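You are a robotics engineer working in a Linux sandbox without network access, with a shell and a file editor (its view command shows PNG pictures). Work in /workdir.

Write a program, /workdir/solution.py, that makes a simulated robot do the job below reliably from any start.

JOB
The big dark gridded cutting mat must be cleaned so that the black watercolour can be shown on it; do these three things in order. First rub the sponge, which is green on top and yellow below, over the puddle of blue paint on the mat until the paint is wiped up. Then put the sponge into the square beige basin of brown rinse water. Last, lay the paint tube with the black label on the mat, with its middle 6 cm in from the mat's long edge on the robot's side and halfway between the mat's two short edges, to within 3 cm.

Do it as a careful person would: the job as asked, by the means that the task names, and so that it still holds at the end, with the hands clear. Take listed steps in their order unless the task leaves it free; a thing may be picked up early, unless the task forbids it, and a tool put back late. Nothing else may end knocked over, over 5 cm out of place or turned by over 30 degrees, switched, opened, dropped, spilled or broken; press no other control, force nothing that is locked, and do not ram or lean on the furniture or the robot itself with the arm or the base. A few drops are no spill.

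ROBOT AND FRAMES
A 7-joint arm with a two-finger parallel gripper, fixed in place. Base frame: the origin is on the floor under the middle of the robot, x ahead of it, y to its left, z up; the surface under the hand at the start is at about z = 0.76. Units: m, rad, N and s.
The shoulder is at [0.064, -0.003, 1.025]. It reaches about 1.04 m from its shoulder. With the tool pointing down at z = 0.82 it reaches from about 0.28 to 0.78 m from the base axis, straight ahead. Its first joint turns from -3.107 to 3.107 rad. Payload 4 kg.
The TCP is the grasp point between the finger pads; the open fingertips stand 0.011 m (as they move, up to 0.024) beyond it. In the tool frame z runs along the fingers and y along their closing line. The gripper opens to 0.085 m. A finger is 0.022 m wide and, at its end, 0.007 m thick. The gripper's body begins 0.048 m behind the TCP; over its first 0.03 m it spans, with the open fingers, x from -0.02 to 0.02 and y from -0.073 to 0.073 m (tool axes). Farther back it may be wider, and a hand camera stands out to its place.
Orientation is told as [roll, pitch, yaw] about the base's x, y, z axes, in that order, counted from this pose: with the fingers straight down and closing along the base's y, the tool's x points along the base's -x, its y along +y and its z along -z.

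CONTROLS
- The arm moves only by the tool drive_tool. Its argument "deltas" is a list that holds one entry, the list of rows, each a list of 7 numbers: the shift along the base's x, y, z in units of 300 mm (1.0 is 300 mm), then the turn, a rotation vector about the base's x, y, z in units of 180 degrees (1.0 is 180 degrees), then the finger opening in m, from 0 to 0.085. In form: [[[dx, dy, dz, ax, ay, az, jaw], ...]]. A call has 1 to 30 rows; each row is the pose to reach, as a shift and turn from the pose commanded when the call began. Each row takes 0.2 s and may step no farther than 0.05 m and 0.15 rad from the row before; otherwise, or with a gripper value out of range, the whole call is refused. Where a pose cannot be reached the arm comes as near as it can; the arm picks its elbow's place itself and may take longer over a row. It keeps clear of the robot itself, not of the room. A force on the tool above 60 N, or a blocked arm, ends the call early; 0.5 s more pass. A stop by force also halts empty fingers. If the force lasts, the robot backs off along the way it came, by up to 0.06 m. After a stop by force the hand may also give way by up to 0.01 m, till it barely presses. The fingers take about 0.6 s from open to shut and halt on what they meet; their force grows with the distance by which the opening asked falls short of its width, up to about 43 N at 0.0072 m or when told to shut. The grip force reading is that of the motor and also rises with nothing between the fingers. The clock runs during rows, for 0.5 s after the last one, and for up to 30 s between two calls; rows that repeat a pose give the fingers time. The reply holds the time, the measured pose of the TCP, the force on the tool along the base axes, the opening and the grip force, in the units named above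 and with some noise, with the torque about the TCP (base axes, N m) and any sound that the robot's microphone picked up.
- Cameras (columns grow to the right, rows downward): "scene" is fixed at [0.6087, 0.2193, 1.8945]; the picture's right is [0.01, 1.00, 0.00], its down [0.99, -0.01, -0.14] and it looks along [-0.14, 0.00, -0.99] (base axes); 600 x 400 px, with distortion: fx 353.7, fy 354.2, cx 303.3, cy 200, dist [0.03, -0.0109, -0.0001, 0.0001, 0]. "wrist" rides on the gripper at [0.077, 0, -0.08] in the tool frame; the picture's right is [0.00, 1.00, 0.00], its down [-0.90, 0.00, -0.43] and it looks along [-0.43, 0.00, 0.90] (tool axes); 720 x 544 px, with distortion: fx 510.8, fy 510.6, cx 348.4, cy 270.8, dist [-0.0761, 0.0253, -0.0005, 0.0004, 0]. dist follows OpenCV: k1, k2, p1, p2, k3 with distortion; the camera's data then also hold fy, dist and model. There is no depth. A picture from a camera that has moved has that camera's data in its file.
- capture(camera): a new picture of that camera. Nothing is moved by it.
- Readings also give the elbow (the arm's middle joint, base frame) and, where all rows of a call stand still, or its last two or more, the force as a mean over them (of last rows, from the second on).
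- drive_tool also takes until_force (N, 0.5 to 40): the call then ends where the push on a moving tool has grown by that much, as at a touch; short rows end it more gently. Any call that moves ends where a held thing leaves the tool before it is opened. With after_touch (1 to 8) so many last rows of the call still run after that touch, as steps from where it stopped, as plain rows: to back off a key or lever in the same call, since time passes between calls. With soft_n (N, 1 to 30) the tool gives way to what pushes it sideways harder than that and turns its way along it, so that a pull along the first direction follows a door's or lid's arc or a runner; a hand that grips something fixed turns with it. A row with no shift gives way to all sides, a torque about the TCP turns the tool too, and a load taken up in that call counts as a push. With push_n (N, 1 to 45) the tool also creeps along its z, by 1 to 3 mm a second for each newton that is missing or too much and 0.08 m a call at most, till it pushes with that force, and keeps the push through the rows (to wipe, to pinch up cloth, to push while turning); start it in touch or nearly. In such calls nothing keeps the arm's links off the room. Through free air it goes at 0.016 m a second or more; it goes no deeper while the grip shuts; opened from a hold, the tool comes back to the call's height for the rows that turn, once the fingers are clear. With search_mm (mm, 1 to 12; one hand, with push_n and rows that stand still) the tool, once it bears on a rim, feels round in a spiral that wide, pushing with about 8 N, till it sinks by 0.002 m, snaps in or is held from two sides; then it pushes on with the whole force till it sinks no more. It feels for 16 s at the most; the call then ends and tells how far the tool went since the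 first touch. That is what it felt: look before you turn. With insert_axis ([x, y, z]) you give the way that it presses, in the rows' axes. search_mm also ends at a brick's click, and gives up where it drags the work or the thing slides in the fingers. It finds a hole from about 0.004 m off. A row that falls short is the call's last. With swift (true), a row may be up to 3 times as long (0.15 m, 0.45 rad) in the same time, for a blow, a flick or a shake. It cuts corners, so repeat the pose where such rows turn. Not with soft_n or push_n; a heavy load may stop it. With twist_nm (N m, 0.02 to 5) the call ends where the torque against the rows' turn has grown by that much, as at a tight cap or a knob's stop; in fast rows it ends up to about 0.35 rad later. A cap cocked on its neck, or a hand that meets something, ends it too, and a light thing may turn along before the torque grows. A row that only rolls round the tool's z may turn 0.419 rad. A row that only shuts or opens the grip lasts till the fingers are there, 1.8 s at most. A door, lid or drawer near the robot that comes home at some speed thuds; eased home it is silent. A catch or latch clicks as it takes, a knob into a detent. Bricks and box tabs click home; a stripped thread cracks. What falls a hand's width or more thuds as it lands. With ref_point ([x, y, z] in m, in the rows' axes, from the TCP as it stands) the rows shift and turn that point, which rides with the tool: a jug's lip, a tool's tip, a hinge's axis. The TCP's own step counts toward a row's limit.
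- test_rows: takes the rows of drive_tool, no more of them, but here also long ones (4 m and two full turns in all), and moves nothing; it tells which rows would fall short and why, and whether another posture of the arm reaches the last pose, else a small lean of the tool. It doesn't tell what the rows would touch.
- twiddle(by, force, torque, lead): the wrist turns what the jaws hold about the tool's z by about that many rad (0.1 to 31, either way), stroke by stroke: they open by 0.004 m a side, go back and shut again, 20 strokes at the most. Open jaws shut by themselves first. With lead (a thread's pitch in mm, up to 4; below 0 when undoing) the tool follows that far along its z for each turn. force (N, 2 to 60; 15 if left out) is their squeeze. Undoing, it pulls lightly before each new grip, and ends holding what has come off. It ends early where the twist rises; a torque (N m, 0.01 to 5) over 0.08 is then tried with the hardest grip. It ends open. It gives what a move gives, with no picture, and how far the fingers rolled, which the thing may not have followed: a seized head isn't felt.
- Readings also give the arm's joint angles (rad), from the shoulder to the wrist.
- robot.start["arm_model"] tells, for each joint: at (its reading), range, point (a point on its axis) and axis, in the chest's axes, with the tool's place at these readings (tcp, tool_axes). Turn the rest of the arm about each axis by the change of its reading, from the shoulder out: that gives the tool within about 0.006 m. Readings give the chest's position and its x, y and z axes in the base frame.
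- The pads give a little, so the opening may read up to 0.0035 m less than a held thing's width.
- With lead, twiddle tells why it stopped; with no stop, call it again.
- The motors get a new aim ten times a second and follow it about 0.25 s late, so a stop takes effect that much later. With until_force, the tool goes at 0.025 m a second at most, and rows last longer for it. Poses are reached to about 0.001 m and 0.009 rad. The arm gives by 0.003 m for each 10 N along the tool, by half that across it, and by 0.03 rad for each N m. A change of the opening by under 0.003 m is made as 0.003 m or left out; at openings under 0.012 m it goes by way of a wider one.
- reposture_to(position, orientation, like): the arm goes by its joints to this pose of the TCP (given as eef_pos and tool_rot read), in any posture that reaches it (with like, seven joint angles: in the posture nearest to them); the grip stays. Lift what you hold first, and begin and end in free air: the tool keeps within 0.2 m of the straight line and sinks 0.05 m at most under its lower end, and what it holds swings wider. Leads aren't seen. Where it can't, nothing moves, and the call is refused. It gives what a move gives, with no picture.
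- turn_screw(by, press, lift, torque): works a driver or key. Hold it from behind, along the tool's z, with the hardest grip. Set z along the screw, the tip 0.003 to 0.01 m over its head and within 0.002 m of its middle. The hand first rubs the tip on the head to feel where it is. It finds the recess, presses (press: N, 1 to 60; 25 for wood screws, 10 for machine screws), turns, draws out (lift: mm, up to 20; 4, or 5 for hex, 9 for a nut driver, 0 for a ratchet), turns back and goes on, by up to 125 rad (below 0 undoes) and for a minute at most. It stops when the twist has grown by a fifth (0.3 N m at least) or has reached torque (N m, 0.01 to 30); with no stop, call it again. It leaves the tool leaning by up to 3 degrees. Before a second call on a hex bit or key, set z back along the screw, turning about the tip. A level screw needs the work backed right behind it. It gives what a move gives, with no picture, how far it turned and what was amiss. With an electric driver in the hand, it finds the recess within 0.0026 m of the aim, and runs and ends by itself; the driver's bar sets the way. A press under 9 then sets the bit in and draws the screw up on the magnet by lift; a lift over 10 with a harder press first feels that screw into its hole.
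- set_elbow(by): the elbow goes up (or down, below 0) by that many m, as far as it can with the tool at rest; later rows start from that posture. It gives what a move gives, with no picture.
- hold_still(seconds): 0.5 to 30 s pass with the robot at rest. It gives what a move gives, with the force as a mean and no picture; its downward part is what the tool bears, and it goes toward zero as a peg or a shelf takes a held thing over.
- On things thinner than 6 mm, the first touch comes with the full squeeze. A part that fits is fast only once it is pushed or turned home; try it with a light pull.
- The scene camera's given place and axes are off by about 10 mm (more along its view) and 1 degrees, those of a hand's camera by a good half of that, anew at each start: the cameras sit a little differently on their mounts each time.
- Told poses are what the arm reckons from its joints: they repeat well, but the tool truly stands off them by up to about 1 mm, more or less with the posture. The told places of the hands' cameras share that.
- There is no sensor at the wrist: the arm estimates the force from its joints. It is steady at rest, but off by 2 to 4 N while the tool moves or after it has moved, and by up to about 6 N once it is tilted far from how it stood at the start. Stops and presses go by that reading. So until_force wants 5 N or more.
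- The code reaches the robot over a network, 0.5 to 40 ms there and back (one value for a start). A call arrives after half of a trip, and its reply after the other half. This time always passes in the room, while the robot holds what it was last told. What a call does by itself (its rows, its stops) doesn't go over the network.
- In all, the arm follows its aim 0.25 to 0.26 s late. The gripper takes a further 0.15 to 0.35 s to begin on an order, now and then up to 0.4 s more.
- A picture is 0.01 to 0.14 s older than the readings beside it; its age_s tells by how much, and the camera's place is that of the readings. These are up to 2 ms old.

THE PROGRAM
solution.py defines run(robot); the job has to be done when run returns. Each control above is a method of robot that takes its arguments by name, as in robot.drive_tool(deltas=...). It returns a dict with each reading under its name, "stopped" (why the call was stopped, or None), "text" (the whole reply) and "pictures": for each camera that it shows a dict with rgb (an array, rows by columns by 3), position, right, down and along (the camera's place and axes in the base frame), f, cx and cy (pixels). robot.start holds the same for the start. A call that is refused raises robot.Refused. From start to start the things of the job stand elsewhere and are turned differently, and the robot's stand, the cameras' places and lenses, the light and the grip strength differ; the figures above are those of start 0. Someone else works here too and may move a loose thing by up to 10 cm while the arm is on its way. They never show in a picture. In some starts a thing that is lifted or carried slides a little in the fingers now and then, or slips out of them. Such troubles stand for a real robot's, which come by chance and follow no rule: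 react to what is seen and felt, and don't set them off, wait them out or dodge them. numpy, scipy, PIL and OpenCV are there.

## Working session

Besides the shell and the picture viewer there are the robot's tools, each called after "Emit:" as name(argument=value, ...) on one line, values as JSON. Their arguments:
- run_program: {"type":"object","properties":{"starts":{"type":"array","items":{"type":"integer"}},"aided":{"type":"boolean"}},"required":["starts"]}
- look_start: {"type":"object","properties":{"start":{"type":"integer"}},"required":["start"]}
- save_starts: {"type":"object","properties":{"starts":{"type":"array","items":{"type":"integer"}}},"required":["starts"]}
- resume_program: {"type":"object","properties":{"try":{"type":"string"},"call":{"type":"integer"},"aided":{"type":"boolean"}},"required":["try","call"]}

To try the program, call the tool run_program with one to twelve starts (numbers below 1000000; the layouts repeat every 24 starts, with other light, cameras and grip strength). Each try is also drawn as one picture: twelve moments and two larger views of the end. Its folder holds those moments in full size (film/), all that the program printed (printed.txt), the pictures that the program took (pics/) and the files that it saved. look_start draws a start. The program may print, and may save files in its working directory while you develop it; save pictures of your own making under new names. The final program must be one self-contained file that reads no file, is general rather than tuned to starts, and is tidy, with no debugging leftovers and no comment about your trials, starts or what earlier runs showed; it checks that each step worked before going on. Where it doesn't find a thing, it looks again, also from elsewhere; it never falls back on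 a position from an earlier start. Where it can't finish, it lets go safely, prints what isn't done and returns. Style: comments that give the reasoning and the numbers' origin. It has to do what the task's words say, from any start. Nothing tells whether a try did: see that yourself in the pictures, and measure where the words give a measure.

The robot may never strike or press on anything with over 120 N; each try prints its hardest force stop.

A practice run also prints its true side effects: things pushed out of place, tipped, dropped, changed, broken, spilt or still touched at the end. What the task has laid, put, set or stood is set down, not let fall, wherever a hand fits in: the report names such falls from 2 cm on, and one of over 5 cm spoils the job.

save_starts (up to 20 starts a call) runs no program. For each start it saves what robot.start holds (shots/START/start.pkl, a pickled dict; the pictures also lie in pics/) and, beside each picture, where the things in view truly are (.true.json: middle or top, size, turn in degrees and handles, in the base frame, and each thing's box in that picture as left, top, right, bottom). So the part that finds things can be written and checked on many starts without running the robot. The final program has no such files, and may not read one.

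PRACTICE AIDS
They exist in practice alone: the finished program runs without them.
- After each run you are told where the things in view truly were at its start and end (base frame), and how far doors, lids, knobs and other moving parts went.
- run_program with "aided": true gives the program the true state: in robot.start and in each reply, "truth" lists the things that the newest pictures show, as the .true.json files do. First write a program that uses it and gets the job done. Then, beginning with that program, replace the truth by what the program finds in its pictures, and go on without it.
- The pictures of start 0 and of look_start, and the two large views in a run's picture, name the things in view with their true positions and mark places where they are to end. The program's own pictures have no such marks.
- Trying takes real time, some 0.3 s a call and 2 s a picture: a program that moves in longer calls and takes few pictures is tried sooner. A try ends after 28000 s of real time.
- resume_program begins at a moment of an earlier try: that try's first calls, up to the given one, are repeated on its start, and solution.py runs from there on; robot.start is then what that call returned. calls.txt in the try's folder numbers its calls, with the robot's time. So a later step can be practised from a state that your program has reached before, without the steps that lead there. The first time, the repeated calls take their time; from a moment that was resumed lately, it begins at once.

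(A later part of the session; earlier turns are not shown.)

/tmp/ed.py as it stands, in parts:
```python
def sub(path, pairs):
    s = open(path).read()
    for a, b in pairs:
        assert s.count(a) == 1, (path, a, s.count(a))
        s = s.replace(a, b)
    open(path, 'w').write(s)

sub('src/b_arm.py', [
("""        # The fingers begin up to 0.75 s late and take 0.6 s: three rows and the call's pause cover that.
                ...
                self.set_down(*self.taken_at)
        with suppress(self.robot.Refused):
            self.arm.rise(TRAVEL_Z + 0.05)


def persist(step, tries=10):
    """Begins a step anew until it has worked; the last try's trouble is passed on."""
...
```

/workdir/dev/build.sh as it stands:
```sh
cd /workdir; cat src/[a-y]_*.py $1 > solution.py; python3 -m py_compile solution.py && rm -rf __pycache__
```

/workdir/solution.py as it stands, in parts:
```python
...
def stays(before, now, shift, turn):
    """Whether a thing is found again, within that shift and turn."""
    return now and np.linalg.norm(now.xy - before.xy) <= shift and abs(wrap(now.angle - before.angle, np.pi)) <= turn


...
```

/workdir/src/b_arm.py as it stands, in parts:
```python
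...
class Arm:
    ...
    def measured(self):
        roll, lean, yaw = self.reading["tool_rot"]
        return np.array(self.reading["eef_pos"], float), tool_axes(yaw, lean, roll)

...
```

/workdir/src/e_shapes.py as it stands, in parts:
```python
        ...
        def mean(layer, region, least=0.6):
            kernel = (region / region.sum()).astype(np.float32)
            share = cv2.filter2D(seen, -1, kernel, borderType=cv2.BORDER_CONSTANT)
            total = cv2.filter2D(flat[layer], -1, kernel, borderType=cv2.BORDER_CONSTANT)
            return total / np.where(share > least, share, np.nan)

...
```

Emit:
run_program(starts=[168,169,170,171,172,173,174,175,176,177], aided=true)

```text
start 168: the program ran to its end; ended at 162 s after 97 calls; force stops 0; side effects: none; picture: runs/038_start168/film.png
truly, at the start (base frame, m): sponge middle [0.403, 0.352, 0.776]; brush basin middle [0.493, 0.179, 0.8], turned 140.0 degrees; black paint tube middle [0.316, 0.429, 0.764], turned -45.0 degrees; cutting mat top [0.601, 0.531, 0.762], turned -45.0 degrees
truly, at the end (base frame, m): sponge middle [0.509, 0.164, 0.791]; brush basin middle [0.493, 0.179, 0.8], turned 140.0 degrees; black paint tube middle [0.505, 0.434, 0.766], turned -47.0 degrees; cutting mat top [0.601, 0.531, 0.762], turned -45.0 degrees; tube cap middle [0.532, 0.458, 0.77], turned -47.0 degrees; tube cap middle [0.264, 0.54, 0.768], turned -25.0 degrees; white paint tube middle [0.249, 0.507, 0.764], turned -25.0 degrees; dotted tape patch middle [0.726, 0.679, 0.762], turned -45.0 degrees; dotted tape strip middle [0.802, 0.586, 0.762], turned -45.0 degrees; watercolour set lid middle [0.82, 0.219, 0.779], turned to -0.0 degrees (shut 0.0, open 184.0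); pocket watercolour set middle [0.82, 0.22, 0.768], turned -41.0 degrees
truly, parts that move: watercolour set lid turns from 0 (shut) to 184 (open) degrees: -0 at the start, -0 to -0 on the way, -0 at the end
FAKE move sponge ([-0.0418, 0.0601], -0.2039, 0)
FAKE move black tube ([0.0483, 0.01], 0.0087, 1)
FAKE slip sponge 0.03
FAKE slip black tube 0.15
FAKE slip sponge at [0.3989, 0.3527, 0.8352]
retry: pick the sponge does not stay in the fingers
retry: pick the black tube does not stay where it was seen
FAKE slip black tube at [0.5157, 0.4439, 0.8222]
retry: set_down the black tube does not stay in the fingers
Done: paint wiped up, sponge in the basin, black tube on the mat.

start 169: the program ran to its end; ended at 257 s after 122 calls; force stops 0; side effects: none; picture: runs/038_start169/film.png
truly, at the start (base frame, m): sponge middle [0.561, 0.298, 0.776]; brush basin middle [0.704, 0.145, 0.8], turned 137.0 degrees; black paint tube middle [0.387, 0.5, 0.764], turned -45.0 degrees; cutting mat top [0.672, 0.601, 0.762], turned -45.0 degrees
truly, at the end (base frame, m): sponge middle [0.719, 0.132, 0.79]; brush basin middle [0.704, 0.145, 0.8], turned 137.0 degrees; black paint tube middle [0.577, 0.505, 0.766], turned 136.0 degrees; cutting mat top [0.672, 0.601, 0.762], turned -45.0 degrees; tube cap middle [0.602, 0.531, 0.77], turned 136.0 degrees; white paint tube middle [0.32, 0.578, 0.764], turned -25.0 degrees; dotted tape patch middle [0.797, 0.749, 0.762], turned -45.0 degrees; dotted tape strip middle [0.873, 0.656, 0.762], turned -45.0 degrees; watercolour set lid middle [0.891, 0.29, 0.779], turned to -0.0 degrees (shut 0.0, open 184.0)
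truly, parts that move: watercolour set lid turns from 0 (shut) to 184 (open) degrees: -0 at the start, -0 to -0 on the way, -0 at the end
FAKE move sponge ([0.07, -0.0081], -0.3819, 2)
FAKE move black tube ([-0.075, -0.019], -0.1806, 0)
FAKE slip sponge 0.87
FAKE slip black tube 0.07
retry: pick the sponge does not stay in the fingers
FAKE slip sponge at [0.6557, 0.2005, 0.9113]
retry: rinse the sponge does not stay in the fingers
retry: pick the sponge lies where it cannot be gripped
FAKE slip black tube at [0.549, 0.5144, 0.8242]
retry: set_down the black tube does not stay in the fingers
Done: paint wiped up, sponge in the basin, black tube on the mat.

start 170: the program ran to its end; ended at 247 s after 116 calls; force stops 0; side effects: none; picture: runs/038_start170/film.png
truly, at the start (base frame, m): sponge middle [0.42, 0.275, 0.776]; brush basin middle [0.757, 0.08, 0.8], turned 61.0 degrees; black paint tube middle [0.387, 0.5, 0.764], turned -45.0 degrees; cutting mat top [0.672, 0.601, 0.762], turned -45.0 degrees
truly, at the end (base frame, m): sponge middle [0.744, 0.063, 0.791]; brush basin middle [0.757, 0.08, 0.8], turned 61.0 degrees; black paint tube middle [0.575, 0.505, 0.766], turned 133.0 degrees; cutting mat top [0.672, 0.601, 0.762], turned -45.0 degrees; tube cap middle [0.602, 0.529, 0.77], turned 133.0 degrees; white paint tube middle [0.319, 0.578, 0.764], turned -25.0 degrees; dotted tape patch middle [0.797, 0.75, 0.762], turned -45.0 degrees; dotted tape strip middle [0.873, 0.657, 0.762], turned -45.0 degrees; watercolour set lid middle [0.891, 0.29, 0.779], turned to -0.0 degrees (shut 0.0, open 184.0); pocket watercolour set middle [0.891, 0.29, 0.768], turned -41.0 degrees
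truly, parts that move: watercolour set lid turns from 0 (shut) to 184 (open) degrees: -0 at the start, -0 to -0 on the way, -0 at the end
FAKE move sponge ([-0.0435, 0.0043], -0.3071, 1)
FAKE move black tube ([-0.069, -0.0507], 0.1988, 2)
FAKE slip sponge 0.52
FAKE slip black tube 0.16
retry: pick the sponge does not stay where it was seen
FAKE slip sponge at [0.4499, 0.5095, 0.866]
retry: paint_left the sponge does not stay in the fingers
retry: pick the black tube does not stay in the fingers
FAKE slip black tube at [0.584, 0.5161, 0.8229]
retry: set_down the black tube does not stay in the fingers
Done: paint wiped up, sponge in the basin, black tube on the mat.

start 171: the program ran to its end; ended at 217 s after 101 calls; force stops 0; side effects: none; picture: runs/038_start171/film.png
truly, at the start (base frame, m): sponge middle [0.544, 0.296, 0.776]; brush basin middle [0.675, 0.145, 0.8], turned -20.0 degrees; black paint tube middle [0.387, 0.5, 0.764], turned -45.0 degrees; cutting mat top [0.672, 0.601, 0.762], turned -45.0 degrees
truly, at the end (base frame, m): sponge middle [0.654, 0.152, 0.789]; brush basin middle [0.675, 0.145, 0.8], turned -20.0 degrees; black paint tube middle [0.573, 0.503, 0.766], turned 135.0 degrees; cutting mat top [0.672, 0.601, 0.762], turned -45.0 degrees; tube cap middle [0.598, 0.528, 0.77], turned 135.0 degrees; white paint tube middle [0.319, 0.578, 0.764], turned -25.0 degrees; dotted tape patch middle [0.797, 0.75, 0.762], turned -45.0 degrees; dotted tape strip middle [0.873, 0.657, 0.762], turned -45.0 degrees; watercolour set lid middle [0.891, 0.29, 0.779], turned to -0.0 degrees (shut 0.0, open 184.0)
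truly, parts that move: watercolour set lid turns from 0 (shut) to 184 (open) degrees: -0 at the start, -0 to -0 on the way, -0 at the end
FAKE move sponge ([0.0636, -0.028], -0.2905, 0)
FAKE move black tube ([-0.0382, -0.0587], 0.3006, 1)
FAKE slip sponge 0.19
FAKE slip black tube 0.12
FAKE slip sponge at [0.5066, 0.5396, 0.8262]
retry: rub the sponge does not stay in the fingers
retry: pick the black tube does not stay where it was seen
FAKE slip black tube at [0.5864, 0.5154, 0.8224]
retry: set_down the black tube does not stay in the fingers
Done: paint wiped up, sponge in the basin, black tube on the mat.

start 172: the program ran to its end; ended at 210 s after 88 calls; force stops 0; side effects: none; picture: runs/038_start172/film.png
truly, at the start (base frame, m): sponge middle [0.325, 0.323, 0.776]; brush basin middle [0.493, 0.128, 0.8], turned 12.0 degrees; black paint tube middle [0.316, 0.429, 0.764], turned -45.0 degrees; cutting mat top [0.601, 0.531, 0.762], turned -45.0 degrees; white paint tube middle [0.249, 0.507, 0.764], turned -25.0 degrees; tube cap middle [0.341, 0.455, 0.768], turned -45.0 degrees; tube cap middle [0.264, 0.54, 0.768], turned -25.0 degrees
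truly, at the end (base frame, m): sponge middle [0.461, 0.131, 0.79]; brush basin middle [0.493, 0.128, 0.8], turned 12.0 degrees; black paint tube middle [0.506, 0.434, 0.766], turned 134.0 degrees; cutting mat top [0.601, 0.531, 0.762], turned -45.0 degrees; tube cap middle [0.532, 0.459, 0.77], turned 134.0 degrees; tube cap middle [0.264, 0.54, 0.768], turned -25.0 degrees; white paint tube middle [0.249, 0.507, 0.764], turned -25.0 degrees; dotted tape patch middle [0.726, 0.679, 0.762], turned -45.0 degrees; dotted tape strip middle [0.802, 0.586, 0.762], turned -45.0 degrees; watercolour set lid middle [0.82, 0.219, 0.779], turned to -0.0 degrees (shut 0.0, open 184.0)
truly, parts that move: watercolour set lid turns from 0 (shut) to 184 (open) degrees: -0 at the start, -0 to -0 on the way, -0 at the end
FAKE move sponge ([-0.056, 0.0702], -0.1580, 2)
FAKE move black tube ([0.0043, -0.0563], 0.0950, 0)
FAKE slip sponge 0.86
FAKE slip black tube 0.09
retry: pick the sponge does not stay in the fingers
FAKE slip sponge at [0.4987, 0.1114, 0.9198]
retry: rinse the sponge does not stay in the fingers
FAKE slip black tube at [0.5152, 0.4442, 0.8253]
retry: set_down the black tube does not stay in the fingers
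Done: paint wiped up, sponge in the basin, black tube on the mat.

start 173: the program ran to its end; ended at 200 s after 114 calls; force stops 0; side effects: none; picture: runs/038_start173/film.png
truly, at the start (base frame, m): sponge middle [0.464, 0.289, 0.776]; brush basin middle [0.591, 0.075, 0.8], turned 70.0 degrees; black paint tube middle [0.351, 0.394, 0.764], turned -45.0 degrees; cutting mat top [0.636, 0.495, 0.762], turned -45.0 degrees; tube cap middle [0.377, 0.419, 0.768], turned -45.0 degrees; white paint tube middle [0.284, 0.472, 0.764], turned -25.0 degrees; tube cap middle [0.299, 0.505, 0.768], turned -25.0 degrees
truly, at the end (base frame, m): sponge middle [0.583, 0.056, 0.79]; brush basin middle [0.591, 0.075, 0.8], turned 70.0 degrees; black paint tube middle [0.54, 0.399, 0.766], turned -51.0 degrees; cutting mat top [0.636, 0.495, 0.762], turned -45.0 degrees; tube cap middle [0.568, 0.421, 0.77], turned -51.0 degrees; white paint tube middle [0.284, 0.472, 0.764], turned -25.0 degrees; dotted tape patch middle [0.762, 0.644, 0.762], turned -45.0 degrees; dotted tape strip middle [0.838, 0.551, 0.762], turned -45.0 degrees; watercolour set lid middle [0.855, 0.184, 0.779], turned to -0.0 degrees (shut 0.0, open 184.0); pocket watercolour set middle [0.856, 0.184, 0.768], turned -41.0 degrees
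truly, parts that move: watercolour set lid turns from 0 (shut) to 184 (open) degrees: -0 at the start, -0 to -0 on the way, -0 at the end
FAKE move sponge ([0.0414, 0.0196], 0.2596, 0)
FAKE move black tube ([0.0286, 0.0466], 0.4458, 1)
FAKE slip sponge 0.64
FAKE slip black tube 0.18
FAKE slip sponge at [0.5472, 0.1529, 0.9091]
retry: rinse the sponge does not stay in the fingers
retry: pick the sponge lies where it cannot be gripped
retry: pick the black tube does not stay where it was seen
FAKE slip black tube at [0.5509, 0.4094, 0.8224]
retry: set_down the black tube does not stay in the fingers
Done: paint wiped up, sponge in the basin, black tube on the mat.

start 174: the program ran to its end; ended at 175 s after 104 calls; force stops 0; side effects: none; picture: runs/038_start174/film.png
truly, at the start (base frame, m): sponge middle [0.368, 0.22, 0.776]; brush basin middle [0.576, 0.211, 0.8], turned 44.0 degrees; black paint tube middle [0.387, 0.429, 0.764], turned -45.0 degrees; cutting mat top [0.672, 0.53, 0.762], turned -45.0 degrees
truly, at the end (base frame, m): sponge middle [0.559, 0.198, 0.79]; brush basin middle [0.576, 0.211, 0.8], turned 44.0 degrees; black paint tube middle [0.574, 0.432, 0.766], turned -50.0 degrees; cutting mat top [0.672, 0.53, 0.762], turned -45.0 degrees; tube cap middle [0.602, 0.455, 0.77], turned -50.0 degrees; white paint tube middle [0.32, 0.507, 0.764], turned -25.0 degrees; dotted tape patch middle [0.797, 0.679, 0.762], turned -45.0 degrees; dotted tape strip middle [0.873, 0.586, 0.762], turned -45.0 degrees; watercolour set lid middle [0.891, 0.219, 0.779], turned to -0.0 degrees (shut 0.0, open 184.0); pocket watercolour set middle [0.891, 0.219, 0.768], turned -41.0 degrees
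truly, parts that move: watercolour set lid turns from 0 (shut) to 184 (open) degrees: -0 at the start, -0 to -0 on the way, -0 at the end
FAKE move sponge ([-0.037, 0.0186], 0.4060, 1)
FAKE move black tube ([-0.0496, 0.0375], 0.2933, 0)
FAKE slip sponge 0.37
FAKE slip black tube 0.17
retry: pick the sponge does not stay where it was seen
FAKE slip sponge at [0.5005, 0.4985, 0.8248]
retry: rub the sponge does not stay in the fingers
FAKE slip black tube at [0.5884, 0.4425, 0.8224]
retry: set_down the black tube does not stay in the fingers
Done: paint wiped up, sponge in the basin, black tube on the mat.

start 175: the program ran to its end; ended at 192 s after 85 calls; force stops 0; side effects: none; picture: runs/038_start175/film.png
truly, at the start (base frame, m): sponge middle [0.249, 0.303, 0.776]; brush basin middle [0.61, 0.083, 0.8], turned -93.0 degrees; black paint tube middle [0.316, 0.429, 0.764], turned -45.0 degrees; cutting mat top [0.601, 0.531, 0.762], turned -45.0 degrees; white paint tube middle [0.249, 0.507, 0.764], turned -25.0 degrees; tube cap middle [0.264, 0.54, 0.768], turned -25.0 degrees; tube cap middle [0.341, 0.455, 0.768], turned -45.0 degrees
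truly, at the end (base frame, m): sponge middle [0.604, 0.112, 0.79]; brush basin middle [0.61, 0.083, 0.8], turned -93.0 degrees; black paint tube middle [0.505, 0.434, 0.766], turned 135.0 degrees; cutting mat top [0.601, 0.531, 0.762], turned -45.0 degrees; tube cap middle [0.53, 0.459, 0.77], turned 135.0 degrees; white paint tube middle [0.249, 0.507, 0.764], turned -25.0 degrees; dotted tape patch middle [0.726, 0.679, 0.762], turned -45.0 degrees; dotted tape strip middle [0.802, 0.586, 0.762], turned -45.0 degrees; watercolour set lid middle [0.82, 0.219, 0.779], turned to -0.0 degrees (shut 0.0, open 184.0); pocket watercolour set middle [0.82, 0.22, 0.768], turned -41.0 degrees
truly, parts that move: watercolour set lid turns from 0 (shut) to 184 (open) degrees: -0 at the start, -0 to -0 on the way, -0 at the end
FAKE move sponge ([-0.039, -0.0701], 0.4890, 2)
FAKE move black tube ([0.0318, 0.0077], 0.3986, 0)
FAKE slip sponge 0.97
FAKE slip black tube 0.03
retry: pick the sponge does not stay in the fingers
FAKE slip sponge at [0.5921, 0.0838, 0.9195]
retry: rinse the sponge does not stay in the fingers
FAKE slip black tube at [0.3264, 0.44, 0.8258]
retry: pick the black tube does not stay in the fingers
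Done: paint wiped up, sponge in the basin, black tube on the mat.

start 176: the program ran to its end; ended at 160 s after 90 calls; force stops 0; side effects: none; picture: runs/038_start176/film.png
truly, at the start (base frame, m): sponge middle [0.435, 0.36, 0.776]; brush basin middle [0.506, 0.06, 0.8], turned -151.0 degrees; black paint tube middle [0.316, 0.429, 0.764], turned -45.0 degrees; cutting mat top [0.601, 0.531, 0.762], turned -45.0 degrees; white paint tube middle [0.249, 0.507, 0.764], turned -25.0 degrees
truly, at the end (base frame, m): sponge middle [0.525, 0.074, 0.79]; brush basin middle [0.506, 0.06, 0.8], turned -151.0 degrees; black paint tube middle [0.507, 0.435, 0.766], turned -45.0 degrees; cutting mat top [0.601, 0.531, 0.762], turned -45.0 degrees; tube cap middle [0.532, 0.461, 0.77], turned -45.0 degrees; white paint tube middle [0.249, 0.507, 0.764], turned -25.0 degrees; dotted tape patch middle [0.726, 0.679, 0.762], turned -45.0 degrees; dotted tape strip middle [0.802, 0.586, 0.762], turned -45.0 degrees; watercolour set lid middle [0.82, 0.219, 0.779], turned to -0.0 degrees (shut 0.0, open 184.0); pocket watercolour set middle [0.82, 0.22, 0.768], turned -41.0 degrees
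truly, parts that move: watercolour set lid turns from 0 (shut) to 184 (open) degrees: -0 at the start, -0 to -0 on the way, -0 at the end
FAKE move sponge ([0.0248, 0.0127], -0.1903, 1)
FAKE move black tube ([-0.0321, 0.0029], 0.4711, 1)
FAKE slip sponge 0.88
FAKE slip black tube 0.12
retry: pick the sponge does not stay where it was seen
retry: pick the black tube does not stay where it was seen
FAKE slip black tube at [0.5176, 0.4429, 0.8226]
retry: set_down the black tube does not stay in the fingers
Done: paint wiped up, sponge in the basin, black tube on the mat.

start 177: the program ran to its end; ended at 205 s after 96 calls; force stops 0; side effects: none; picture: runs/038_start177/film.png
truly, at the start (base frame, m): sponge middle [0.538, 0.313, 0.776]; brush basin middle [0.681, 0.169, 0.8], turned -132.0 degrees; black paint tube middle [0.351, 0.535, 0.764], turned -45.0 degrees; cutting mat top [0.636, 0.636, 0.762], turned -45.0 degrees; tube cap middle [0.377, 0.561, 0.768], turned -45.0 degrees
truly, at the end (base frame, m): sponge middle [0.696, 0.187, 0.79]; brush basin middle [0.681, 0.169, 0.8], turned -132.0 degrees; black paint tube middle [0.54, 0.538, 0.766], turned 138.0 degrees; cutting mat top [0.636, 0.636, 0.762], turned -45.0 degrees; tube cap middle [0.564, 0.565, 0.77], turned 138.0 degrees; white paint tube middle [0.284, 0.613, 0.764], turned -25.0 degrees; dotted tape strip middle [0.838, 0.692, 0.762], turned -45.0 degrees; dotted tape patch middle [0.762, 0.785, 0.762], turned -45.0 degrees; watercolour set lid middle [0.855, 0.325, 0.779], turned to -0.0 degrees (shut 0.0, open 184.0); pocket watercolour set middle [0.856, 0.325, 0.768], turned -41.0 degrees
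truly, parts that move: watercolour set lid turns from 0 (shut) to 184 (open) degrees: -0 at the start, -0 to -0 on the way, -0 at the end
FAKE move sponge ([0.0271, 0.0657], 0.3699, 0)
FAKE move black tube ([0.0057, 0.0192], -0.4350, 0)
FAKE slip sponge 0.25
FAKE slip black tube 0.11
FAKE slip sponge at [0.4652, 0.6051, 0.8248]
retry: rub the sponge does not stay in the fingers
FAKE slip black tube at [0.5511, 0.55, 0.8243]
retry: set_down the black tube does not stay in the fingers
Done: paint wiped up, sponge in the basin, black tube on the mat.
```

```bash
cd /workdir && sh dev/build.sh && wc -l solution.py && grep -n "open(\|_log\|FAKE\|truth\|print(" solution.py; sed -n '/the job$/,$p' solution.py | sed -n 1,300p
```

```text
1127 solution.py
1124:        print("Done: paint wiped up, sponge in the basin, black tube on the mat.")
1126:        print(f"Stopped, as {trouble}. Not done: " + ", ".join(what for _, what in steps if what) + ".")
TABLE_Z = 0.76                  # given with the job
MAT_Z = TABLE_Z + 0.002
GOAL_INSET = 0.06               # given with the job

# Sizes of the things (m), measured in calibrated top views.
MAT_LENGTH, MAT_WIDTH = 1.04, 0.46
SPONGE = np.array([0.092, 0.062, 0.032])    # length, width, height
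RIM_Z = TABLE_Z + 0.080
RIM_OUTER = 0.080               # half side of the basin
RIM_INNER = (0.069, 0.065)      # half sides of its opening: across and along the divider
DIVIDER_X = 0.0185              # from the basin's middle; the large compartment is on the other side
DIVIDER_Z = TABLE_Z + 0.058
WATER_Z = TABLE_Z + 0.040
TUBE_Z = TABLE_Z + 0.008        # height of a lying tube's outline

# The arm, from its joint model: the wrist is 0.31 m behind the TCP and gets 0.244 to 0.735 m from
# the shoulder. Both ends are avoided, as the arm moves and feels poorly there.
SHOULDER = np.array([0.06, 0.0, 1.025])
HAND_LENGTH = 0.31
WRIST_RANGE = (0.27, 0.715)
OPEN = 0.085
UP = np.array([0.0, 0.0, 1.0])
TOOL_DOWN = np.diag([-1.0, 1.0, -1.0])
TRAVEL_Z = RIM_Z + 0.07         # TCP height at which the hand and what it holds clear the basin

Found = namedtuple("Found", "xy angle score")


class Trouble(Exception):
    """A step cannot be finished."""


class Retry(Trouble):
    """A step did not work out, and can be begun anew from how things are now."""


def unit(angle):
    return np.array([np.cos(angle), np.sin(angle)])


def heading(way):
    return np.arctan2(way[1], way[0])


def at(xy, z):
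    return np.array([xy[0], xy[1], z], float)


def wrap(angle, period=2 * np.pi):
    return (angle + period / 2) % period - period / 2


def turn_by(rotvec):
    return Rotation.from_rotvec(rotvec).as_matrix()


def rotvec_of(matrix):
    return Rotation.from_matrix(matrix).as_rotvec()


# ---------------------------------------------------------------------------------- the hand

def azimuth(p):
    return heading(p[:2] - SHOULDER[:2])


def easy_yaw(p):
    """The yaw that has the last joint in mid range at p: the camera is then on the far side."""
    return azimuth(p) - np.pi


def yaw_along(angle, p):
    """Of the two yaws that put the fingers on either side of a line, the easier one."""
    return easy_yaw(p) + wrap(angle - easy_yaw(p), np.pi)


def tool_axes(yaw, lean, roll=0.0):
    """Lean tips the fingers to the camera's side and keeps their ends level; roll tips them sideways."""
    return Rotation.from_euler("xyz", [roll, lean, yaw]).as_matrix() @ TOOL_DOWN


def angles_of(axes):
    return Rotation.from_matrix(axes @ TOOL_DOWN).as_euler("xyz")


def wrist_distance(p, axes):
    return np.linalg.norm(p - HAND_LENGTH * axes[:, 2] - SHOULDER)


def within_reach(place, axes):
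    """Tips the tool outward or inward, as little as needed to reach place(axes)."""
    for _ in range(60):
        p = place(axes)
        distance = wrist_distance(p, axes)
        if WRIST_RANGE[0] <= distance <= WRIST_RANGE[1]:
            break
        outward = at(unit(azimuth(p) - np.pi / 2), 0) * (1 if distance > WRIST_RANGE[1] else -1)
        axes = turn_by(outward * np.radians(1)) @ axes
    return place(axes), axes


def tip_depth(opening):
    """How far the fingertips stand beyond the TCP: they swing on an arc, from 0.024 to 0.011 m."""
    return np.interp(opening, [0, 0.03, 0.05, 0.07, OPEN], [0.024, 0.023, 0.021, 0.016, 0.011])


def box_points(x, y, z, n=2):
    return np.stack(np.meshgrid(*(np.linspace(a, b, n) for a, b in (x, y, z))), -1).reshape(-1, 3)


def finger_boxes(opening):
    """Tip, finger and knuckle on each side, as ranges in tool axes (from the hand's side view)."""
    tip, inner = tip_depth(opening), opening / 2
    return [((-half, half), (side * inner, side * (inner + thick)), (tip - near, tip - far))
            for side in (-1, 1)
            for half, thick, near, far in ((0.011, 0.007, 0.0, 0.006), (0.011, 0.0125, 0.006, 0.04),
                                           (0.018, 0.030, 0.04, 0.06))]


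def hand_points(opening):
    """Points all over the fingers, the gripper's body and the camera, in tool axes."""
    body = ((-0.02, 0.02), (-0.073, 0.073), (-0.048, -0.11))
    camera = ((0.04, 0.10), (-0.025, 0.025), (-0.065, -0.11))
    return np.vstack([box_points(*b, 5) for b in finger_boxes(opening)]
                     + [box_points(*b, 12) for b in (body, camera)])


def steps_through(poses, step):
    """Poses along the straight lines between (position, axes) poses, each within one row of the last."""
    rows = []
    for (p0, axes0), (p1, axes1) in zip(poses, poses[1:]):
        # The yaw is counted from the easy one, so a turn never runs over the last joint's end.
        a0, a1 = angles_of(axes0), angles_of(axes1)
        for a, p in ((a0, p0), (a1, p1)):
            a[2] = easy_yaw(p) + wrap(a[2] - easy_yaw(p))
        n = int(max(np.linalg.norm(p1 - p0) / step, np.abs(a1 - a0).sum() / 0.14)) + 1     # a row may turn 0.15 rad
        for share in np.arange(1, n + 1) / n:
            roll, lean, yaw = a0 + share * (a1 - a0)
            rows.append((p0 + share * (p1 - p0), tool_axes(yaw, lean, roll)))
    return rows


class Arm:
    """Moves the tool through poses in the base frame, and keeps track of the commanded pose."""

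    def __init__(self, robot):
        self.robot = robot
        self.reading = robot.start
        self.opening = OPEN
        self.p, self.axes = self.measured()

    def measured(self):
        roll, lean, yaw = self.reading["tool_rot"]
        return np.array(self.reading["eef_pos"], float), tool_axes(yaw, lean, roll)

    def reposture(self, p, axes):
        """Goes to a pose with the elbow up and the rolling joints in mid range; False if refused."""
        angles = angles_of(axes)
        like = [azimuth(p), 0.4, 0.0, 1.5, 0.0, 1.0, wrap(angles[2] - easy_yaw(p))]
        try:
            self.reading = self.robot.reposture_to(position=p.tolist(), orientation=angles.tolist(),
                                                   like=[float(q) for q in like])
        except self.robot.Refused:
            return False
        self.p, self.axes = self.measured()
        return True

    def follow(self, poses, step=0.04, opening=None, pressing=False, **options):
        """Goes through (position, axes) poses, by `step` in each row of 0.2 s; False if it was stopped."""
        self.opening = self.opening if opening is None else opening
        rows = steps_through([(self.p, self.axes)] + poses, step)
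        for first in range(0, len(rows), 30):
            part = rows[first:first + 30]       # a call takes 30 rows, in units of 0.3 m and half a turn
            deltas = [np.r_[(p - self.p) / 0.3, rotvec_of(axes @ self.axes.T) / np.pi, self.opening].tolist()
                      for p, axes in part]
            self.reading = self.robot.drive_tool(deltas=[deltas], **options)
            self.p, self.axes = part[-1]
            # A pressing tool lags by what the arm gives; else a lag means that the command was cut short.
            lag = np.linalg.norm(self.measured()[0] - self.p)
            if self.reading["stopped"] or lag > (0.012 if pressing else 0.003):
                self.p, self.axes = self.measured()
            if self.reading["stopped"]:
                return False
        return True

    def move(self, p, axes=None, **options):
        return self.follow([(np.asarray(p, float), self.axes if axes is None else axes)], **options)

    def rise(self, z, step=0.03):
        if self.p[2] < z - 0.002:
            self.move(*within_reach(lambda _: at(self.p, z), self.axes), step=step)

    def way_to(self, p, axes, height):
        """The poses that lead up to `height`, over and down."""
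        return [within_reach(lambda _: at(q, height), a)
                for q, a in ((self.p, self.axes), (p, axes)) if q[2] < height - 0.002] + [(p, axes)]

    def grip(self, opening):
        # The first row waits for the fingers; two more let the grip force settle.
        self.follow([(self.p, self.axes)] * 3, opening=opening, pressing=True)


# ---------------------------------------------------------------------------------- pictures

class View:
    """A picture with its camera. `solids` are the corners of what the hand has in the way."""

    def __init__(self, picture, mount=np.zeros(6), cast=1.0, solids=()):
        self.rgb = (cv2.GaussianBlur(np.asarray(picture["rgb"], np.float32), (0, 0), 0.8) + 1) / np.float32(cast)
        self.focal = np.array([picture["f"], picture.get("fy", picture["f"])])
        self.middle = np.array([picture["cx"], picture["cy"]])
        self.dist = np.array(picture.get("dist", np.zeros(5)), float)
        self.told_place = np.array(picture["position"], float)
        told = np.array([picture[name] for name in ("right", "down", "along")], float).T
        self.told_axes = Rotation.from_matrix(told).as_matrix()
        self.solids = solids
        self.remount(mount)

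    def remount(self, mount):
        """mount: the camera's true shift and turn from the told pose, in its own axes."""
        self.place = self.told_place + self.told_axes @ mount[:3]
        self.axes = self.told_axes @ turn_by(mount[3:6])

    def pixels(self, points):
        """Columns and rows of points; what is far outside the view stays outside the picture."""
        local = (points - self.place) @ self.axes
        x, y = (np.clip(local[..., i] / np.maximum(local[..., 2], 1e-3), -1.3, 1.3) for i in (0, 1))
        k1, k2, p1, p2, k3 = self.dist
        r2 = x * x + y * y
        gain = 1 + r2 * (k1 + r2 * (k2 + r2 * k3))
        bent = np.stack([x * gain + 2 * p1 * x * y + p2 * (r2 + 2 * x * x),
                         y * gain + 2 * p2 * x * y + p1 * (r2 + 2 * y * y)], -1)
        return (bent * self.focal + self.middle).astype(np.float32)

    def hit(self, rays, z):
        """Where rays, given in the camera's axes, meet the level z."""
        rays = rays @ self.axes.T
        return (self.place + rays * ((z - self.place[2]) / rays[..., 2:]))[..., :2]

    def centre(self):
        return self.hit(UP, TABLE_Z)

    def clear(self):
        """1 where the picture shows the room, 0 where the hand or its load hides it."""
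        hidden = np.zeros(self.rgb.shape[:2], np.uint8)
        for corners in self.solids:
            cv2.fillConvexPoly(hidden, cv2.convexHull(self.pixels(corners).astype(np.int32)), 1)
        return 1.0 - cv2.dilate(hidden, disc(12)).astype(np.float32)


class Top:
    """A view laid flat on the level z: columns run along `angle`, rows at right angles to its left."""

    def __init__(self, view, centre, half, step, z=TABLE_Z, angle=0.0):
        nx, ny = np.ceil(np.broadcast_to(half, 2) / step).astype(int)
        self.x, self.y = np.meshgrid(np.arange(-nx, nx + 1) * step, np.arange(-ny, ny + 1) * step)
        self.xy = centre + self.x[..., None] * unit(angle) + self.y[..., None] * unit(angle + np.pi / 2)
        self.map = view.pixels(np.dstack([self.xy, np.full_like(self.x, z)]))
        self.seen = self.sample(view.clear()) > 0.99

    def sample(self, image):
        return cv2.remap(image.astype(np.float32), self.map, None, cv2.INTER_LINEAR)


def disc(radius):
    return cv2.getStructuringElement(cv2.MORPH_ELLIPSE, (2 * radius + 1, 2 * radius + 1))


def morph(image, operation, radius):
    return cv2.morphologyEx(image.astype(np.uint8 if image.dtype == bool else np.float32), operation, disc(radius))


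def blobs(mask):
    """The mask's connected parts, the largest first."""
    _, labels, stats, _ = cv2.connectedComponentsWithStats(mask.astype(np.uint8))
    return [labels == k + 1 for k in np.argsort(-stats[1:, cv2.CC_STAT_AREA])[:12]]


def match_prints(first, second, reach):
    """Pairs of rays to the same marks on the table, which the views place up to `reach` mm apart."""
    middle = (first.centre() + second.centre()) / 2
    tops = [Top(view, middle, 0.28, 0.001) for view in (first, second)]
    a, b = (top.sample(view.rgb.mean(2)) for top, view in zip(tops, (first, second)))
    half = 14       # mm: a patch holds a few letters of the print
    wide = half + reach
    usable = cv2.erode((tops[0].seen & tops[1].seen).astype(np.uint8), np.ones((2 * half + 1,) * 2))
    usable[np.maximum(abs(tops[0].x), abs(tops[0].y)) > 0.278 - wide * 0.001] = 0
    corners = cv2.goodFeaturesToTrack(a, 100, 0.03, 12, mask=usable, blockSize=7)
    pairs = []
    for x, y in [] if corners is None else corners[:, 0].astype(int):
        score = cv2.matchTemplate(b[y - wide:y + wide + 1, x - wide:x + wide + 1],
                                  a[y - half:y + half + 1, x - half:x + half + 1], cv2.TM_CCOEFF_NORMED)
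        j, i = np.unravel_index(score.argmax(), score.shape)
        if score[j, i] > 0.8 and 0 < i < 2 * reach and 0 < j < 2 * reach:
            shift = [k - reach + (low - high) / (2 * (low - 2 * peak + high) - 1e-9)
                     for k, (low, peak, high) in ((i, score[j, i - 1:i + 2]), (j, score[j - 1:j + 2, i]))]
            pairs.append([at(tops[0].xy[y, x], TABLE_Z), at(tops[0].xy[y, x] + np.array(shift) * 0.001, TABLE_Z)])
    pairs = np.reshape(pairs, (-1, 2, 3))
    return [(pairs[:, k] - view.place) @ view.axes for k, view in enumerate((first, second))]
```

```bash
cd /workdir && cat > /tmp/ed3.py <<'E'
exec(open('/tmp/ed.py').read().split("sub('src/b_arm.py'")[0])
sub('src/b_arm.py', [
('''        """Goes to a pose with the elbow up and the rolling joints in mid range; False if refused."""''',
 '''        """Goes to a pose with the elbow up and the rolling joints in mid range; if refused, the posture stays."""'''),
("""        try:
            self.reading = self.robot.reposture_to(position=p.tolist(), orientation=angles.tolist(),
                                                   like=[float(q) for q in like])
        except self.robot.Refused:
            return False
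        self.p, self.axes = self.measured()
        return True
""", """        with suppress(self.robot.Refused):
            self.reading = self.robot.reposture_to(position=p.tolist(), orientation=angles.tolist(),
                                                   like=[float(q) for q in like])
            self.p, self.axes = self.measured()
"""),
])
E
python3 /tmp/ed3.py && sh dev/build.sh && awk 'length>120' solution.py | wc -l && md5sum solution.py && cp solution.py /tmp/final1.py
```

```text
0
58f0ce02a217b5062c7f9d0b236f3fd0  solution.py
```

Emit:
run_program(starts=[14,15,16,17,18,19,20,21,22,23])

```text
start 14: the program ran to its end; ended at 124 s after 63 calls; force stops 0; side effects: none; picture: runs/039_start14/film.png
truly, at the start (base frame, m): sponge middle [0.431, 0.293, 0.776]; brush basin middle [0.676, 0.164, 0.8], turned 97.0 degrees; black paint tube middle [0.387, 0.5, 0.764], turned -45.0 degrees; cutting mat top [0.672, 0.601, 0.762], turned -45.0 degrees
truly, at the end (base frame, m): sponge middle [0.677, 0.144, 0.791]; brush basin middle [0.676, 0.164, 0.8], turned 97.0 degrees; black paint tube middle [0.575, 0.505, 0.766], turned -47.0 degrees; cutting mat top [0.672, 0.601, 0.762], turned -45.0 degrees; tube cap middle [0.602, 0.529, 0.77], turned -47.0 degrees; white paint tube middle [0.319, 0.578, 0.764], turned -25.0 degrees; dotted tape patch middle [0.797, 0.75, 0.762], turned -45.0 degrees; dotted tape strip middle [0.873, 0.657, 0.762], turned -45.0 degrees; watercolour set lid middle [0.891, 0.29, 0.779], turned to -0.0 degrees (shut 0.0, open 184.0); pocket watercolour set middle [0.891, 0.29, 0.768], turned -41.0 degrees
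truly, parts that move: watercolour set lid turns from 0 (shut) to 184 (open) degrees: -0 at the start, -0 to -0 on the way, -0 at the end
Done: paint wiped up, sponge in the basin, black tube on the mat.

start 15: the program ran to its end; ended at 128 s after 63 calls; force stops 0; side effects: none; picture: runs/039_start15/film.png
truly, at the start (base frame, m): sponge middle [0.291, 0.313, 0.776]; brush basin middle [0.648, 0.041, 0.8], turned 59.0 degrees; black paint tube middle [0.351, 0.465, 0.764], turned -45.0 degrees; cutting mat top [0.636, 0.566, 0.762], turned -45.0 degrees; white paint tube middle [0.284, 0.543, 0.764], turned -25.0 degrees; tube cap middle [0.377, 0.49, 0.768], turned -45.0 degrees; tube cap middle [0.299, 0.575, 0.768], turned -25.0 degrees
truly, at the end (base frame, m): sponge middle [0.635, 0.023, 0.79]; brush basin middle [0.648, 0.041, 0.8], turned 59.0 degrees; black paint tube middle [0.542, 0.468, 0.766], turned -46.0 degrees; cutting mat top [0.636, 0.566, 0.762], turned -45.0 degrees; tube cap middle [0.568, 0.493, 0.77], turned -46.0 degrees; white paint tube middle [0.284, 0.543, 0.764], turned -25.0 degrees; dotted tape patch middle [0.762, 0.714, 0.762], turned -45.0 degrees; dotted tape strip middle [0.838, 0.621, 0.762], turned -45.0 degrees; watercolour set lid middle [0.855, 0.255, 0.779], turned to -0.0 degrees (shut 0.0, open 184.0); pocket watercolour set middle [0.855, 0.255, 0.768], turned -41.0 degrees
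truly, parts that move: watercolour set lid turns from 0 (shut) to 184 (open) degrees: -0 at the start, -0 to -0 on the way, -0 at the end
Done: paint wiped up, sponge in the basin, black tube on the mat.

start 16: the program ran to its end; ended at 122 s after 63 calls; force stops 0; side effects: none; picture: runs/039_start16/film.png
truly, at the start (base frame, m): sponge middle [0.317, 0.347, 0.776]; brush basin middle [0.582, 0.183, 0.8], turned -85.0 degrees; black paint tube middle [0.351, 0.465, 0.764], turned -45.0 degrees; cutting mat top [0.636, 0.566, 0.762], turned -45.0 degrees
truly, at the end (base frame, m): sponge middle [0.579, 0.205, 0.79]; brush basin middle [0.582, 0.183, 0.8], turned -85.0 degrees; black paint tube middle [0.541, 0.47, 0.766], turned -48.0 degrees; cutting mat top [0.636, 0.566, 0.762], turned -45.0 degrees; tube cap middle [0.568, 0.494, 0.77], turned -48.0 degrees; white paint tube middle [0.284, 0.543, 0.764], turned -25.0 degrees; dotted tape patch middle [0.762, 0.714, 0.762], turned -45.0 degrees; dotted tape strip middle [0.838, 0.621, 0.762], turned -45.0 degrees; watercolour set lid middle [0.855, 0.255, 0.779], turned to -0.0 degrees (shut 0.0, open 184.0); pocket watercolour set middle [0.855, 0.255, 0.768], turned -41.0 degrees
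truly, parts that move: watercolour set lid turns from 0 (shut) to 184 (open) degrees: -0 at the start, -0 to -0 on the way, -0 at the end
Done: paint wiped up, sponge in the basin, black tube on the mat.

start 17: the program ran to its end; ended at 124 s after 63 calls; force stops 0; side effects: none; picture: runs/039_start17/film.png
truly, at the start (base frame, m): sponge middle [0.288, 0.291, 0.776]; brush basin middle [0.561, 0.009, 0.8], turned -103.0 degrees; black paint tube middle [0.351, 0.394, 0.764], turned -45.0 degrees; cutting mat top [0.636, 0.495, 0.762], turned -45.0 degrees; tube cap middle [0.377, 0.419, 0.768], turned -45.0 degrees; white paint tube middle [0.284, 0.472, 0.764], turned -25.0 degrees
truly, at the end (base frame, m): sponge middle [0.565, 0.034, 0.79]; brush basin middle [0.561, 0.009, 0.8], turned -103.0 degrees; black paint tube middle [0.541, 0.4, 0.766], turned -51.0 degrees; cutting mat top [0.636, 0.495, 0.762], turned -45.0 degrees; tube cap middle [0.569, 0.422, 0.77], turned -51.0 degrees; tube cap middle [0.299, 0.505, 0.768], turned -25.0 degrees; white paint tube middle [0.284, 0.472, 0.764], turned -25.0 degrees; dotted tape patch middle [0.762, 0.644, 0.762], turned -45.0 degrees; dotted tape strip middle [0.838, 0.551, 0.762], turned -45.0 degrees; watercolour set lid middle [0.855, 0.184, 0.779], turned to -0.0 degrees (shut 0.0, open 184.0); pocket watercolour set middle [0.856, 0.184, 0.768], turned -41.0 degrees
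truly, parts that move: watercolour set lid turns from 0 (shut) to 184 (open) degrees: -0 at the start, -0 to -0 on the way, -0 at the end
Done: paint wiped up, sponge in the basin, black tube on the mat.

start 18: the program ran to its end; ended at 122 s after 63 calls; force stops 0; side effects: none; picture: runs/039_start18/film.png
truly, at the start (base frame, m): sponge middle [0.266, 0.376, 0.776]; brush basin middle [0.542, 0.207, 0.8], turned -179.0 degrees; black paint tube middle [0.316, 0.5, 0.764], turned -45.0 degrees; cutting mat top [0.601, 0.601, 0.762], turned -45.0 degrees; tube cap middle [0.342, 0.525, 0.768], turned -45.0 degrees; white paint tube middle [0.249, 0.578, 0.764], turned -25.0 degrees; tube cap middle [0.264, 0.611, 0.768], turned -25.0 degrees
truly, at the end (base frame, m): sponge middle [0.566, 0.207, 0.79]; brush basin middle [0.542, 0.207, 0.8], turned -179.0 degrees; black paint tube middle [0.506, 0.504, 0.766], turned -43.0 degrees; cutting mat top [0.601, 0.601, 0.762], turned -45.0 degrees; tube cap middle [0.531, 0.53, 0.77], turned -43.0 degrees; white paint tube middle [0.249, 0.578, 0.764], turned -25.0 degrees; dotted tape strip middle [0.803, 0.656, 0.762], turned -45.0 degrees; dotted tape patch middle [0.727, 0.749, 0.762], turned -45.0 degrees; watercolour set lid middle [0.82, 0.29, 0.779], turned to -0.0 degrees (shut 0.0, open 184.0)
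truly, parts that move: watercolour set lid turns from 0 (shut) to 184 (open) degrees: -0 at the start, -0 to -0 on the way, -0 at the end
Done: paint wiped up, sponge in the basin, black tube on the mat.

start 19: the program ran to its end; ended at 124 s after 63 calls; force stops 0; side effects: none; picture: runs/039_start19/film.png
truly, at the start (base frame, m): sponge middle [0.438, 0.47, 0.776]; brush basin middle [0.537, 0.346, 0.8], turned 132.0 degrees; black paint tube middle [0.351, 0.535, 0.764], turned -45.0 degrees; cutting mat top [0.636, 0.636, 0.762], turned -45.0 degrees
truly, at the end (base frame, m): sponge middle [0.551, 0.329, 0.79]; brush basin middle [0.537, 0.346, 0.8], turned 132.0 degrees; black paint tube middle [0.541, 0.54, 0.766], turned -43.0 degrees; cutting mat top [0.636, 0.636, 0.762], turned -45.0 degrees; tube cap middle [0.565, 0.566, 0.77], turned -43.0 degrees; tube cap middle [0.3, 0.646, 0.768], turned -25.0 degrees; white paint tube middle [0.284, 0.613, 0.764], turned -25.0 degrees; dotted tape strip middle [0.838, 0.692, 0.762], turned -45.0 degrees; dotted tape patch middle [0.762, 0.785, 0.762], turned -45.0 degrees; watercolour set lid middle [0.855, 0.325, 0.779], turned to -0.0 degrees (shut 0.0, open 184.0); pocket watercolour set middle [0.856, 0.325, 0.768], turned -41.0 degrees
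truly, parts that move: watercolour set lid turns from 0 (shut) to 184 (open) degrees: -0 at the start, -0 to -0 on the way, -0 at the end
Done: paint wiped up, sponge in the basin, black tube on the mat.

start 20: the program ran to its end; ended at 122 s after 63 calls; force stops 0; side effects: none; picture: runs/039_start20/film.png
truly, at the start (base frame, m): sponge middle [0.416, 0.23, 0.776]; brush basin middle [0.681, 0.097, 0.8], turned -71.0 degrees; black paint tube middle [0.387, 0.429, 0.764], turned -45.0 degrees; cutting mat top [0.672, 0.531, 0.762], turned -45.0 degrees; tube cap middle [0.412, 0.455, 0.768], turned -45.0 degrees; white paint tube middle [0.32, 0.507, 0.764], turned -25.0 degrees
truly, at the end (base frame, m): sponge middle [0.671, 0.118, 0.79]; brush basin middle [0.681, 0.097, 0.8], turned -71.0 degrees; black paint tube middle [0.575, 0.435, 0.766], turned -51.0 degrees; cutting mat top [0.672, 0.531, 0.762], turned -45.0 degrees; tube cap middle [0.603, 0.458, 0.77], turned -51.0 degrees; white paint tube middle [0.32, 0.507, 0.764], turned -25.0 degrees; dotted tape patch middle [0.797, 0.679, 0.762], turned -45.0 degrees; dotted tape strip middle [0.873, 0.586, 0.762], turned -45.0 degrees; watercolour set lid middle [0.891, 0.219, 0.779], turned to -0.0 degrees (shut 0.0, open 184.0); pocket watercolour set middle [0.891, 0.22, 0.768], turned -41.0 degrees
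truly, parts that move: watercolour set lid turns from 0 (shut) to 184 (open) degrees: -0 at the start, -0 to -0 on the way, -0 at the end
Done: paint wiped up, sponge in the basin, black tube on the mat.

start 21: the program ran to its end; ended at 122 s after 63 calls; force stops 0; side effects: none; picture: runs/039_start21/film.png
truly, at the start (base frame, m): sponge middle [0.467, 0.395, 0.776]; brush basin middle [0.608, 0.267, 0.801], turned -163.0 degrees; black paint tube middle [0.351, 0.535, 0.764], turned -45.0 degrees; cutting mat top [0.636, 0.637, 0.762], turned -45.0 degrees; white paint tube middle [0.284, 0.614, 0.764], turned -25.0 degrees; tube cap middle [0.377, 0.561, 0.768], turned -45.0 degrees; tube cap middle [0.299, 0.646, 0.768], turned -25.0 degrees
truly, at the end (base frame, m): sponge middle [0.63, 0.272, 0.791]; brush basin middle [0.608, 0.267, 0.801], turned -163.0 degrees; black paint tube middle [0.542, 0.54, 0.766], turned -43.0 degrees; cutting mat top [0.636, 0.637, 0.762], turned -45.0 degrees; tube cap middle [0.566, 0.566, 0.77], turned -43.0 degrees; white paint tube middle [0.284, 0.614, 0.764], turned -25.0 degrees; dotted tape strip middle [0.838, 0.692, 0.762], turned -45.0 degrees; dotted tape patch middle [0.762, 0.785, 0.762], turned -45.0 degrees; watercolour set lid middle [0.855, 0.325, 0.779], turned to -0.0 degrees (shut 0.0, open 184.0); pocket watercolour set middle [0.855, 0.326, 0.768], turned -41.0 degrees
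truly, parts that move: watercolour set lid turns from 0 (shut) to 184 (open) degrees: -0 at the start, -0 to -0 on the way, -0 at the end
Done: paint wiped up, sponge in the basin, black tube on the mat.

start 22: the program ran to its end; ended at 136 s after 74 calls; force stops 0; side effects: none; picture: runs/039_start22/film.png
truly, at the start (base frame, m): sponge middle [0.626, 0.284, 0.776]; brush basin middle [0.68, 0.078, 0.8], turned 173.0 degrees; black paint tube middle [0.422, 0.465, 0.764], turned -45.0 degrees; cutting mat top [0.707, 0.566, 0.762], turned -45.0 degrees; tube cap middle [0.447, 0.49, 0.768], turned -45.0 degrees; white paint tube middle [0.355, 0.543, 0.764], turned -25.0 degrees; tube cap middle [0.37, 0.575, 0.768], turned -25.0 degrees
truly, at the end (base frame, m): sponge middle [0.7, 0.074, 0.79]; brush basin middle [0.68, 0.078, 0.8], turned 173.0 degrees; black paint tube middle [0.611, 0.471, 0.766], turned -51.0 degrees; cutting mat top [0.707, 0.566, 0.762], turned -45.0 degrees; tube cap middle [0.639, 0.494, 0.77], turned -51.0 degrees; white paint tube middle [0.355, 0.543, 0.764], turned -25.0 degrees; dotted tape patch middle [0.832, 0.714, 0.762], turned -45.0 degrees; dotted tape strip middle [0.908, 0.621, 0.762], turned -45.0 degrees; watercolour set lid middle [0.926, 0.255, 0.779], turned to -0.0 degrees (shut 0.0, open 184.0); pocket watercolour set middle [0.926, 0.255, 0.768], turned -41.0 degrees
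truly, parts that move: watercolour set lid turns from 0 (shut) to 184 (open) degrees: -0 at the start, -0 to -0 on the way, -0 at the end
Done: paint wiped up, sponge in the basin, black tube on the mat.

start 23: the program ran to its end; ended at 124 s after 63 calls; force stops 0; side effects: none; picture: runs/039_start23/film.png
truly, at the start (base frame, m): sponge middle [0.387, 0.267, 0.776]; brush basin middle [0.656, 0.007, 0.8], turned 159.0 degrees; black paint tube middle [0.351, 0.394, 0.764], turned -45.0 degrees; cutting mat top [0.636, 0.495, 0.762], turned -45.0 degrees
truly, at the end (base frame, m): sponge middle [0.678, -0.001, 0.79]; brush basin middle [0.656, 0.007, 0.8], turned 159.0 degrees; black paint tube middle [0.541, 0.398, 0.766], turned -52.0 degrees; cutting mat top [0.636, 0.495, 0.762], turned -45.0 degrees; tube cap middle [0.569, 0.42, 0.77], turned -52.0 degrees; tube cap middle [0.299, 0.505, 0.768], turned -25.0 degrees; white paint tube middle [0.284, 0.472, 0.764], turned -25.0 degrees; dotted tape patch middle [0.762, 0.644, 0.762], turned -45.0 degrees; dotted tape strip middle [0.838, 0.551, 0.762], turned -45.0 degrees; watercolour set lid middle [0.855, 0.184, 0.779], turned to -0.0 degrees (shut 0.0, open 184.0)
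truly, parts that move: watercolour set lid turns from 0 (shut) to 184 (open) degrees: -0 at the start, -0 to -0 on the way, -0 at the end
Done: paint wiped up, sponge in the basin, black tube on the mat.
```

```bash
cd /workdir && python3 - <<'E'
import numpy as np, cv2, glob
D={14:((.672,.601),(.575,.505),(.677,.144),(.676,.164)),15:((.636,.566),(.542,.468),(.635,.023),(.648,.041)),16:((.636,.566),(.541,.47),(.579,.205),(.582,.183)),17:((.636,.495),(.541,.4),(.565,.034),(.561,.009)),18:((.601,.601),(.506,.504),(.566,.207),(.542,.207)),19:((.636,.636),(.541,.54),(.551,.329),(.537,.346)),20:((.672,.531),(.575,.435),(.671,.118),(.681,.097)),21:((.636,.637),(.542,.54),(.63,.272),(.608,.267)),22:((.707,.566),(.611,.471),(.7,.074),(.68,.078)),23:((.636,.495),(.541,.398),(.678,-.001),(.656,.007))}
rows=[]
for s,(m,t,sp,b) in D.items():
    print(s,'tube off goal %.1f mm'%(1000*np.linalg.norm(np.array(m)-0.092-t)),' sponge from basin middle %.0f mm'%(1000*np.linalg.norm(np.array(sp)-b)))
    F=sorted(glob.glob(f'runs/039_start{s}/film/*.png')); ims=[cv2.imread(f) for f in F]
    def blue(im):
        f=im.astype(float)+1; return (f[...,0]>1.4*f[...,1])&(f[...,0]>1.5*f[...,2])&(f[...,0]>30)
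    k=int(np.argmax([blue(i).sum() for i in ims[:5]])); n,l,st,c=cv2.connectedComponentsWithStats(blue(ims[k]).astype('u1')); j=1+st[1:,4].argmax(); x,y=c[j].astype(int)
    crop=lambda im: im[max(y-50,0):y+50,max(x-50,0):x+50]
    # later frame in which the place is least hidden by the arm
    ring=~cv2.dilate(blue(crop(ims[k])).astype('u1'),np.ones((5,5))).astype(bool)
    q=7+int(np.argmin([np.abs(crop(i).astype(float)-crop(ims[k]))[ring].mean() for i in ims[7:]]))
    pair=[]
    for i in (k,q):
        t_=cv2.resize(np.clip(crop(ims[i])*1.7,0,255).astype('u1'),(250,250),interpolation=cv2.INTER_CUBIC); cv2.putText(t_,f'{s} '+F[i].split('_')[-1][:-4],(4,18),0,0.6,(255,255,255),2); pair.append(t_)
    rows.append(np.vstack(pair))
cv2.imwrite('dev/final_paint.png',np.vstack([np.hstack(rows[:5]),np.hstack(rows[5:])]))
E
```

```text
14 tube off goal 6.4 mm  sponge from basin middle 20 mm
15 tube off goal 6.3 mm  sponge from basin middle 22 mm
16 tube off goal 5.0 mm  sponge from basin middle 22 mm
17 tube off goal 4.2 mm  sponge from basin middle 25 mm
18 tube off goal 5.8 mm  sponge from basin middle 24 mm
19 tube off goal 5.0 mm  sponge from basin middle 22 mm
20 tube off goal 6.4 mm  sponge from basin middle 23 mm
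21 tube off goal 5.4 mm  sponge from basin middle 23 mm
22 tube off goal 5.0 mm  sponge from basin middle 20 mm
23 tube off goal 5.8 mm  sponge from basin middle 23 mm
```

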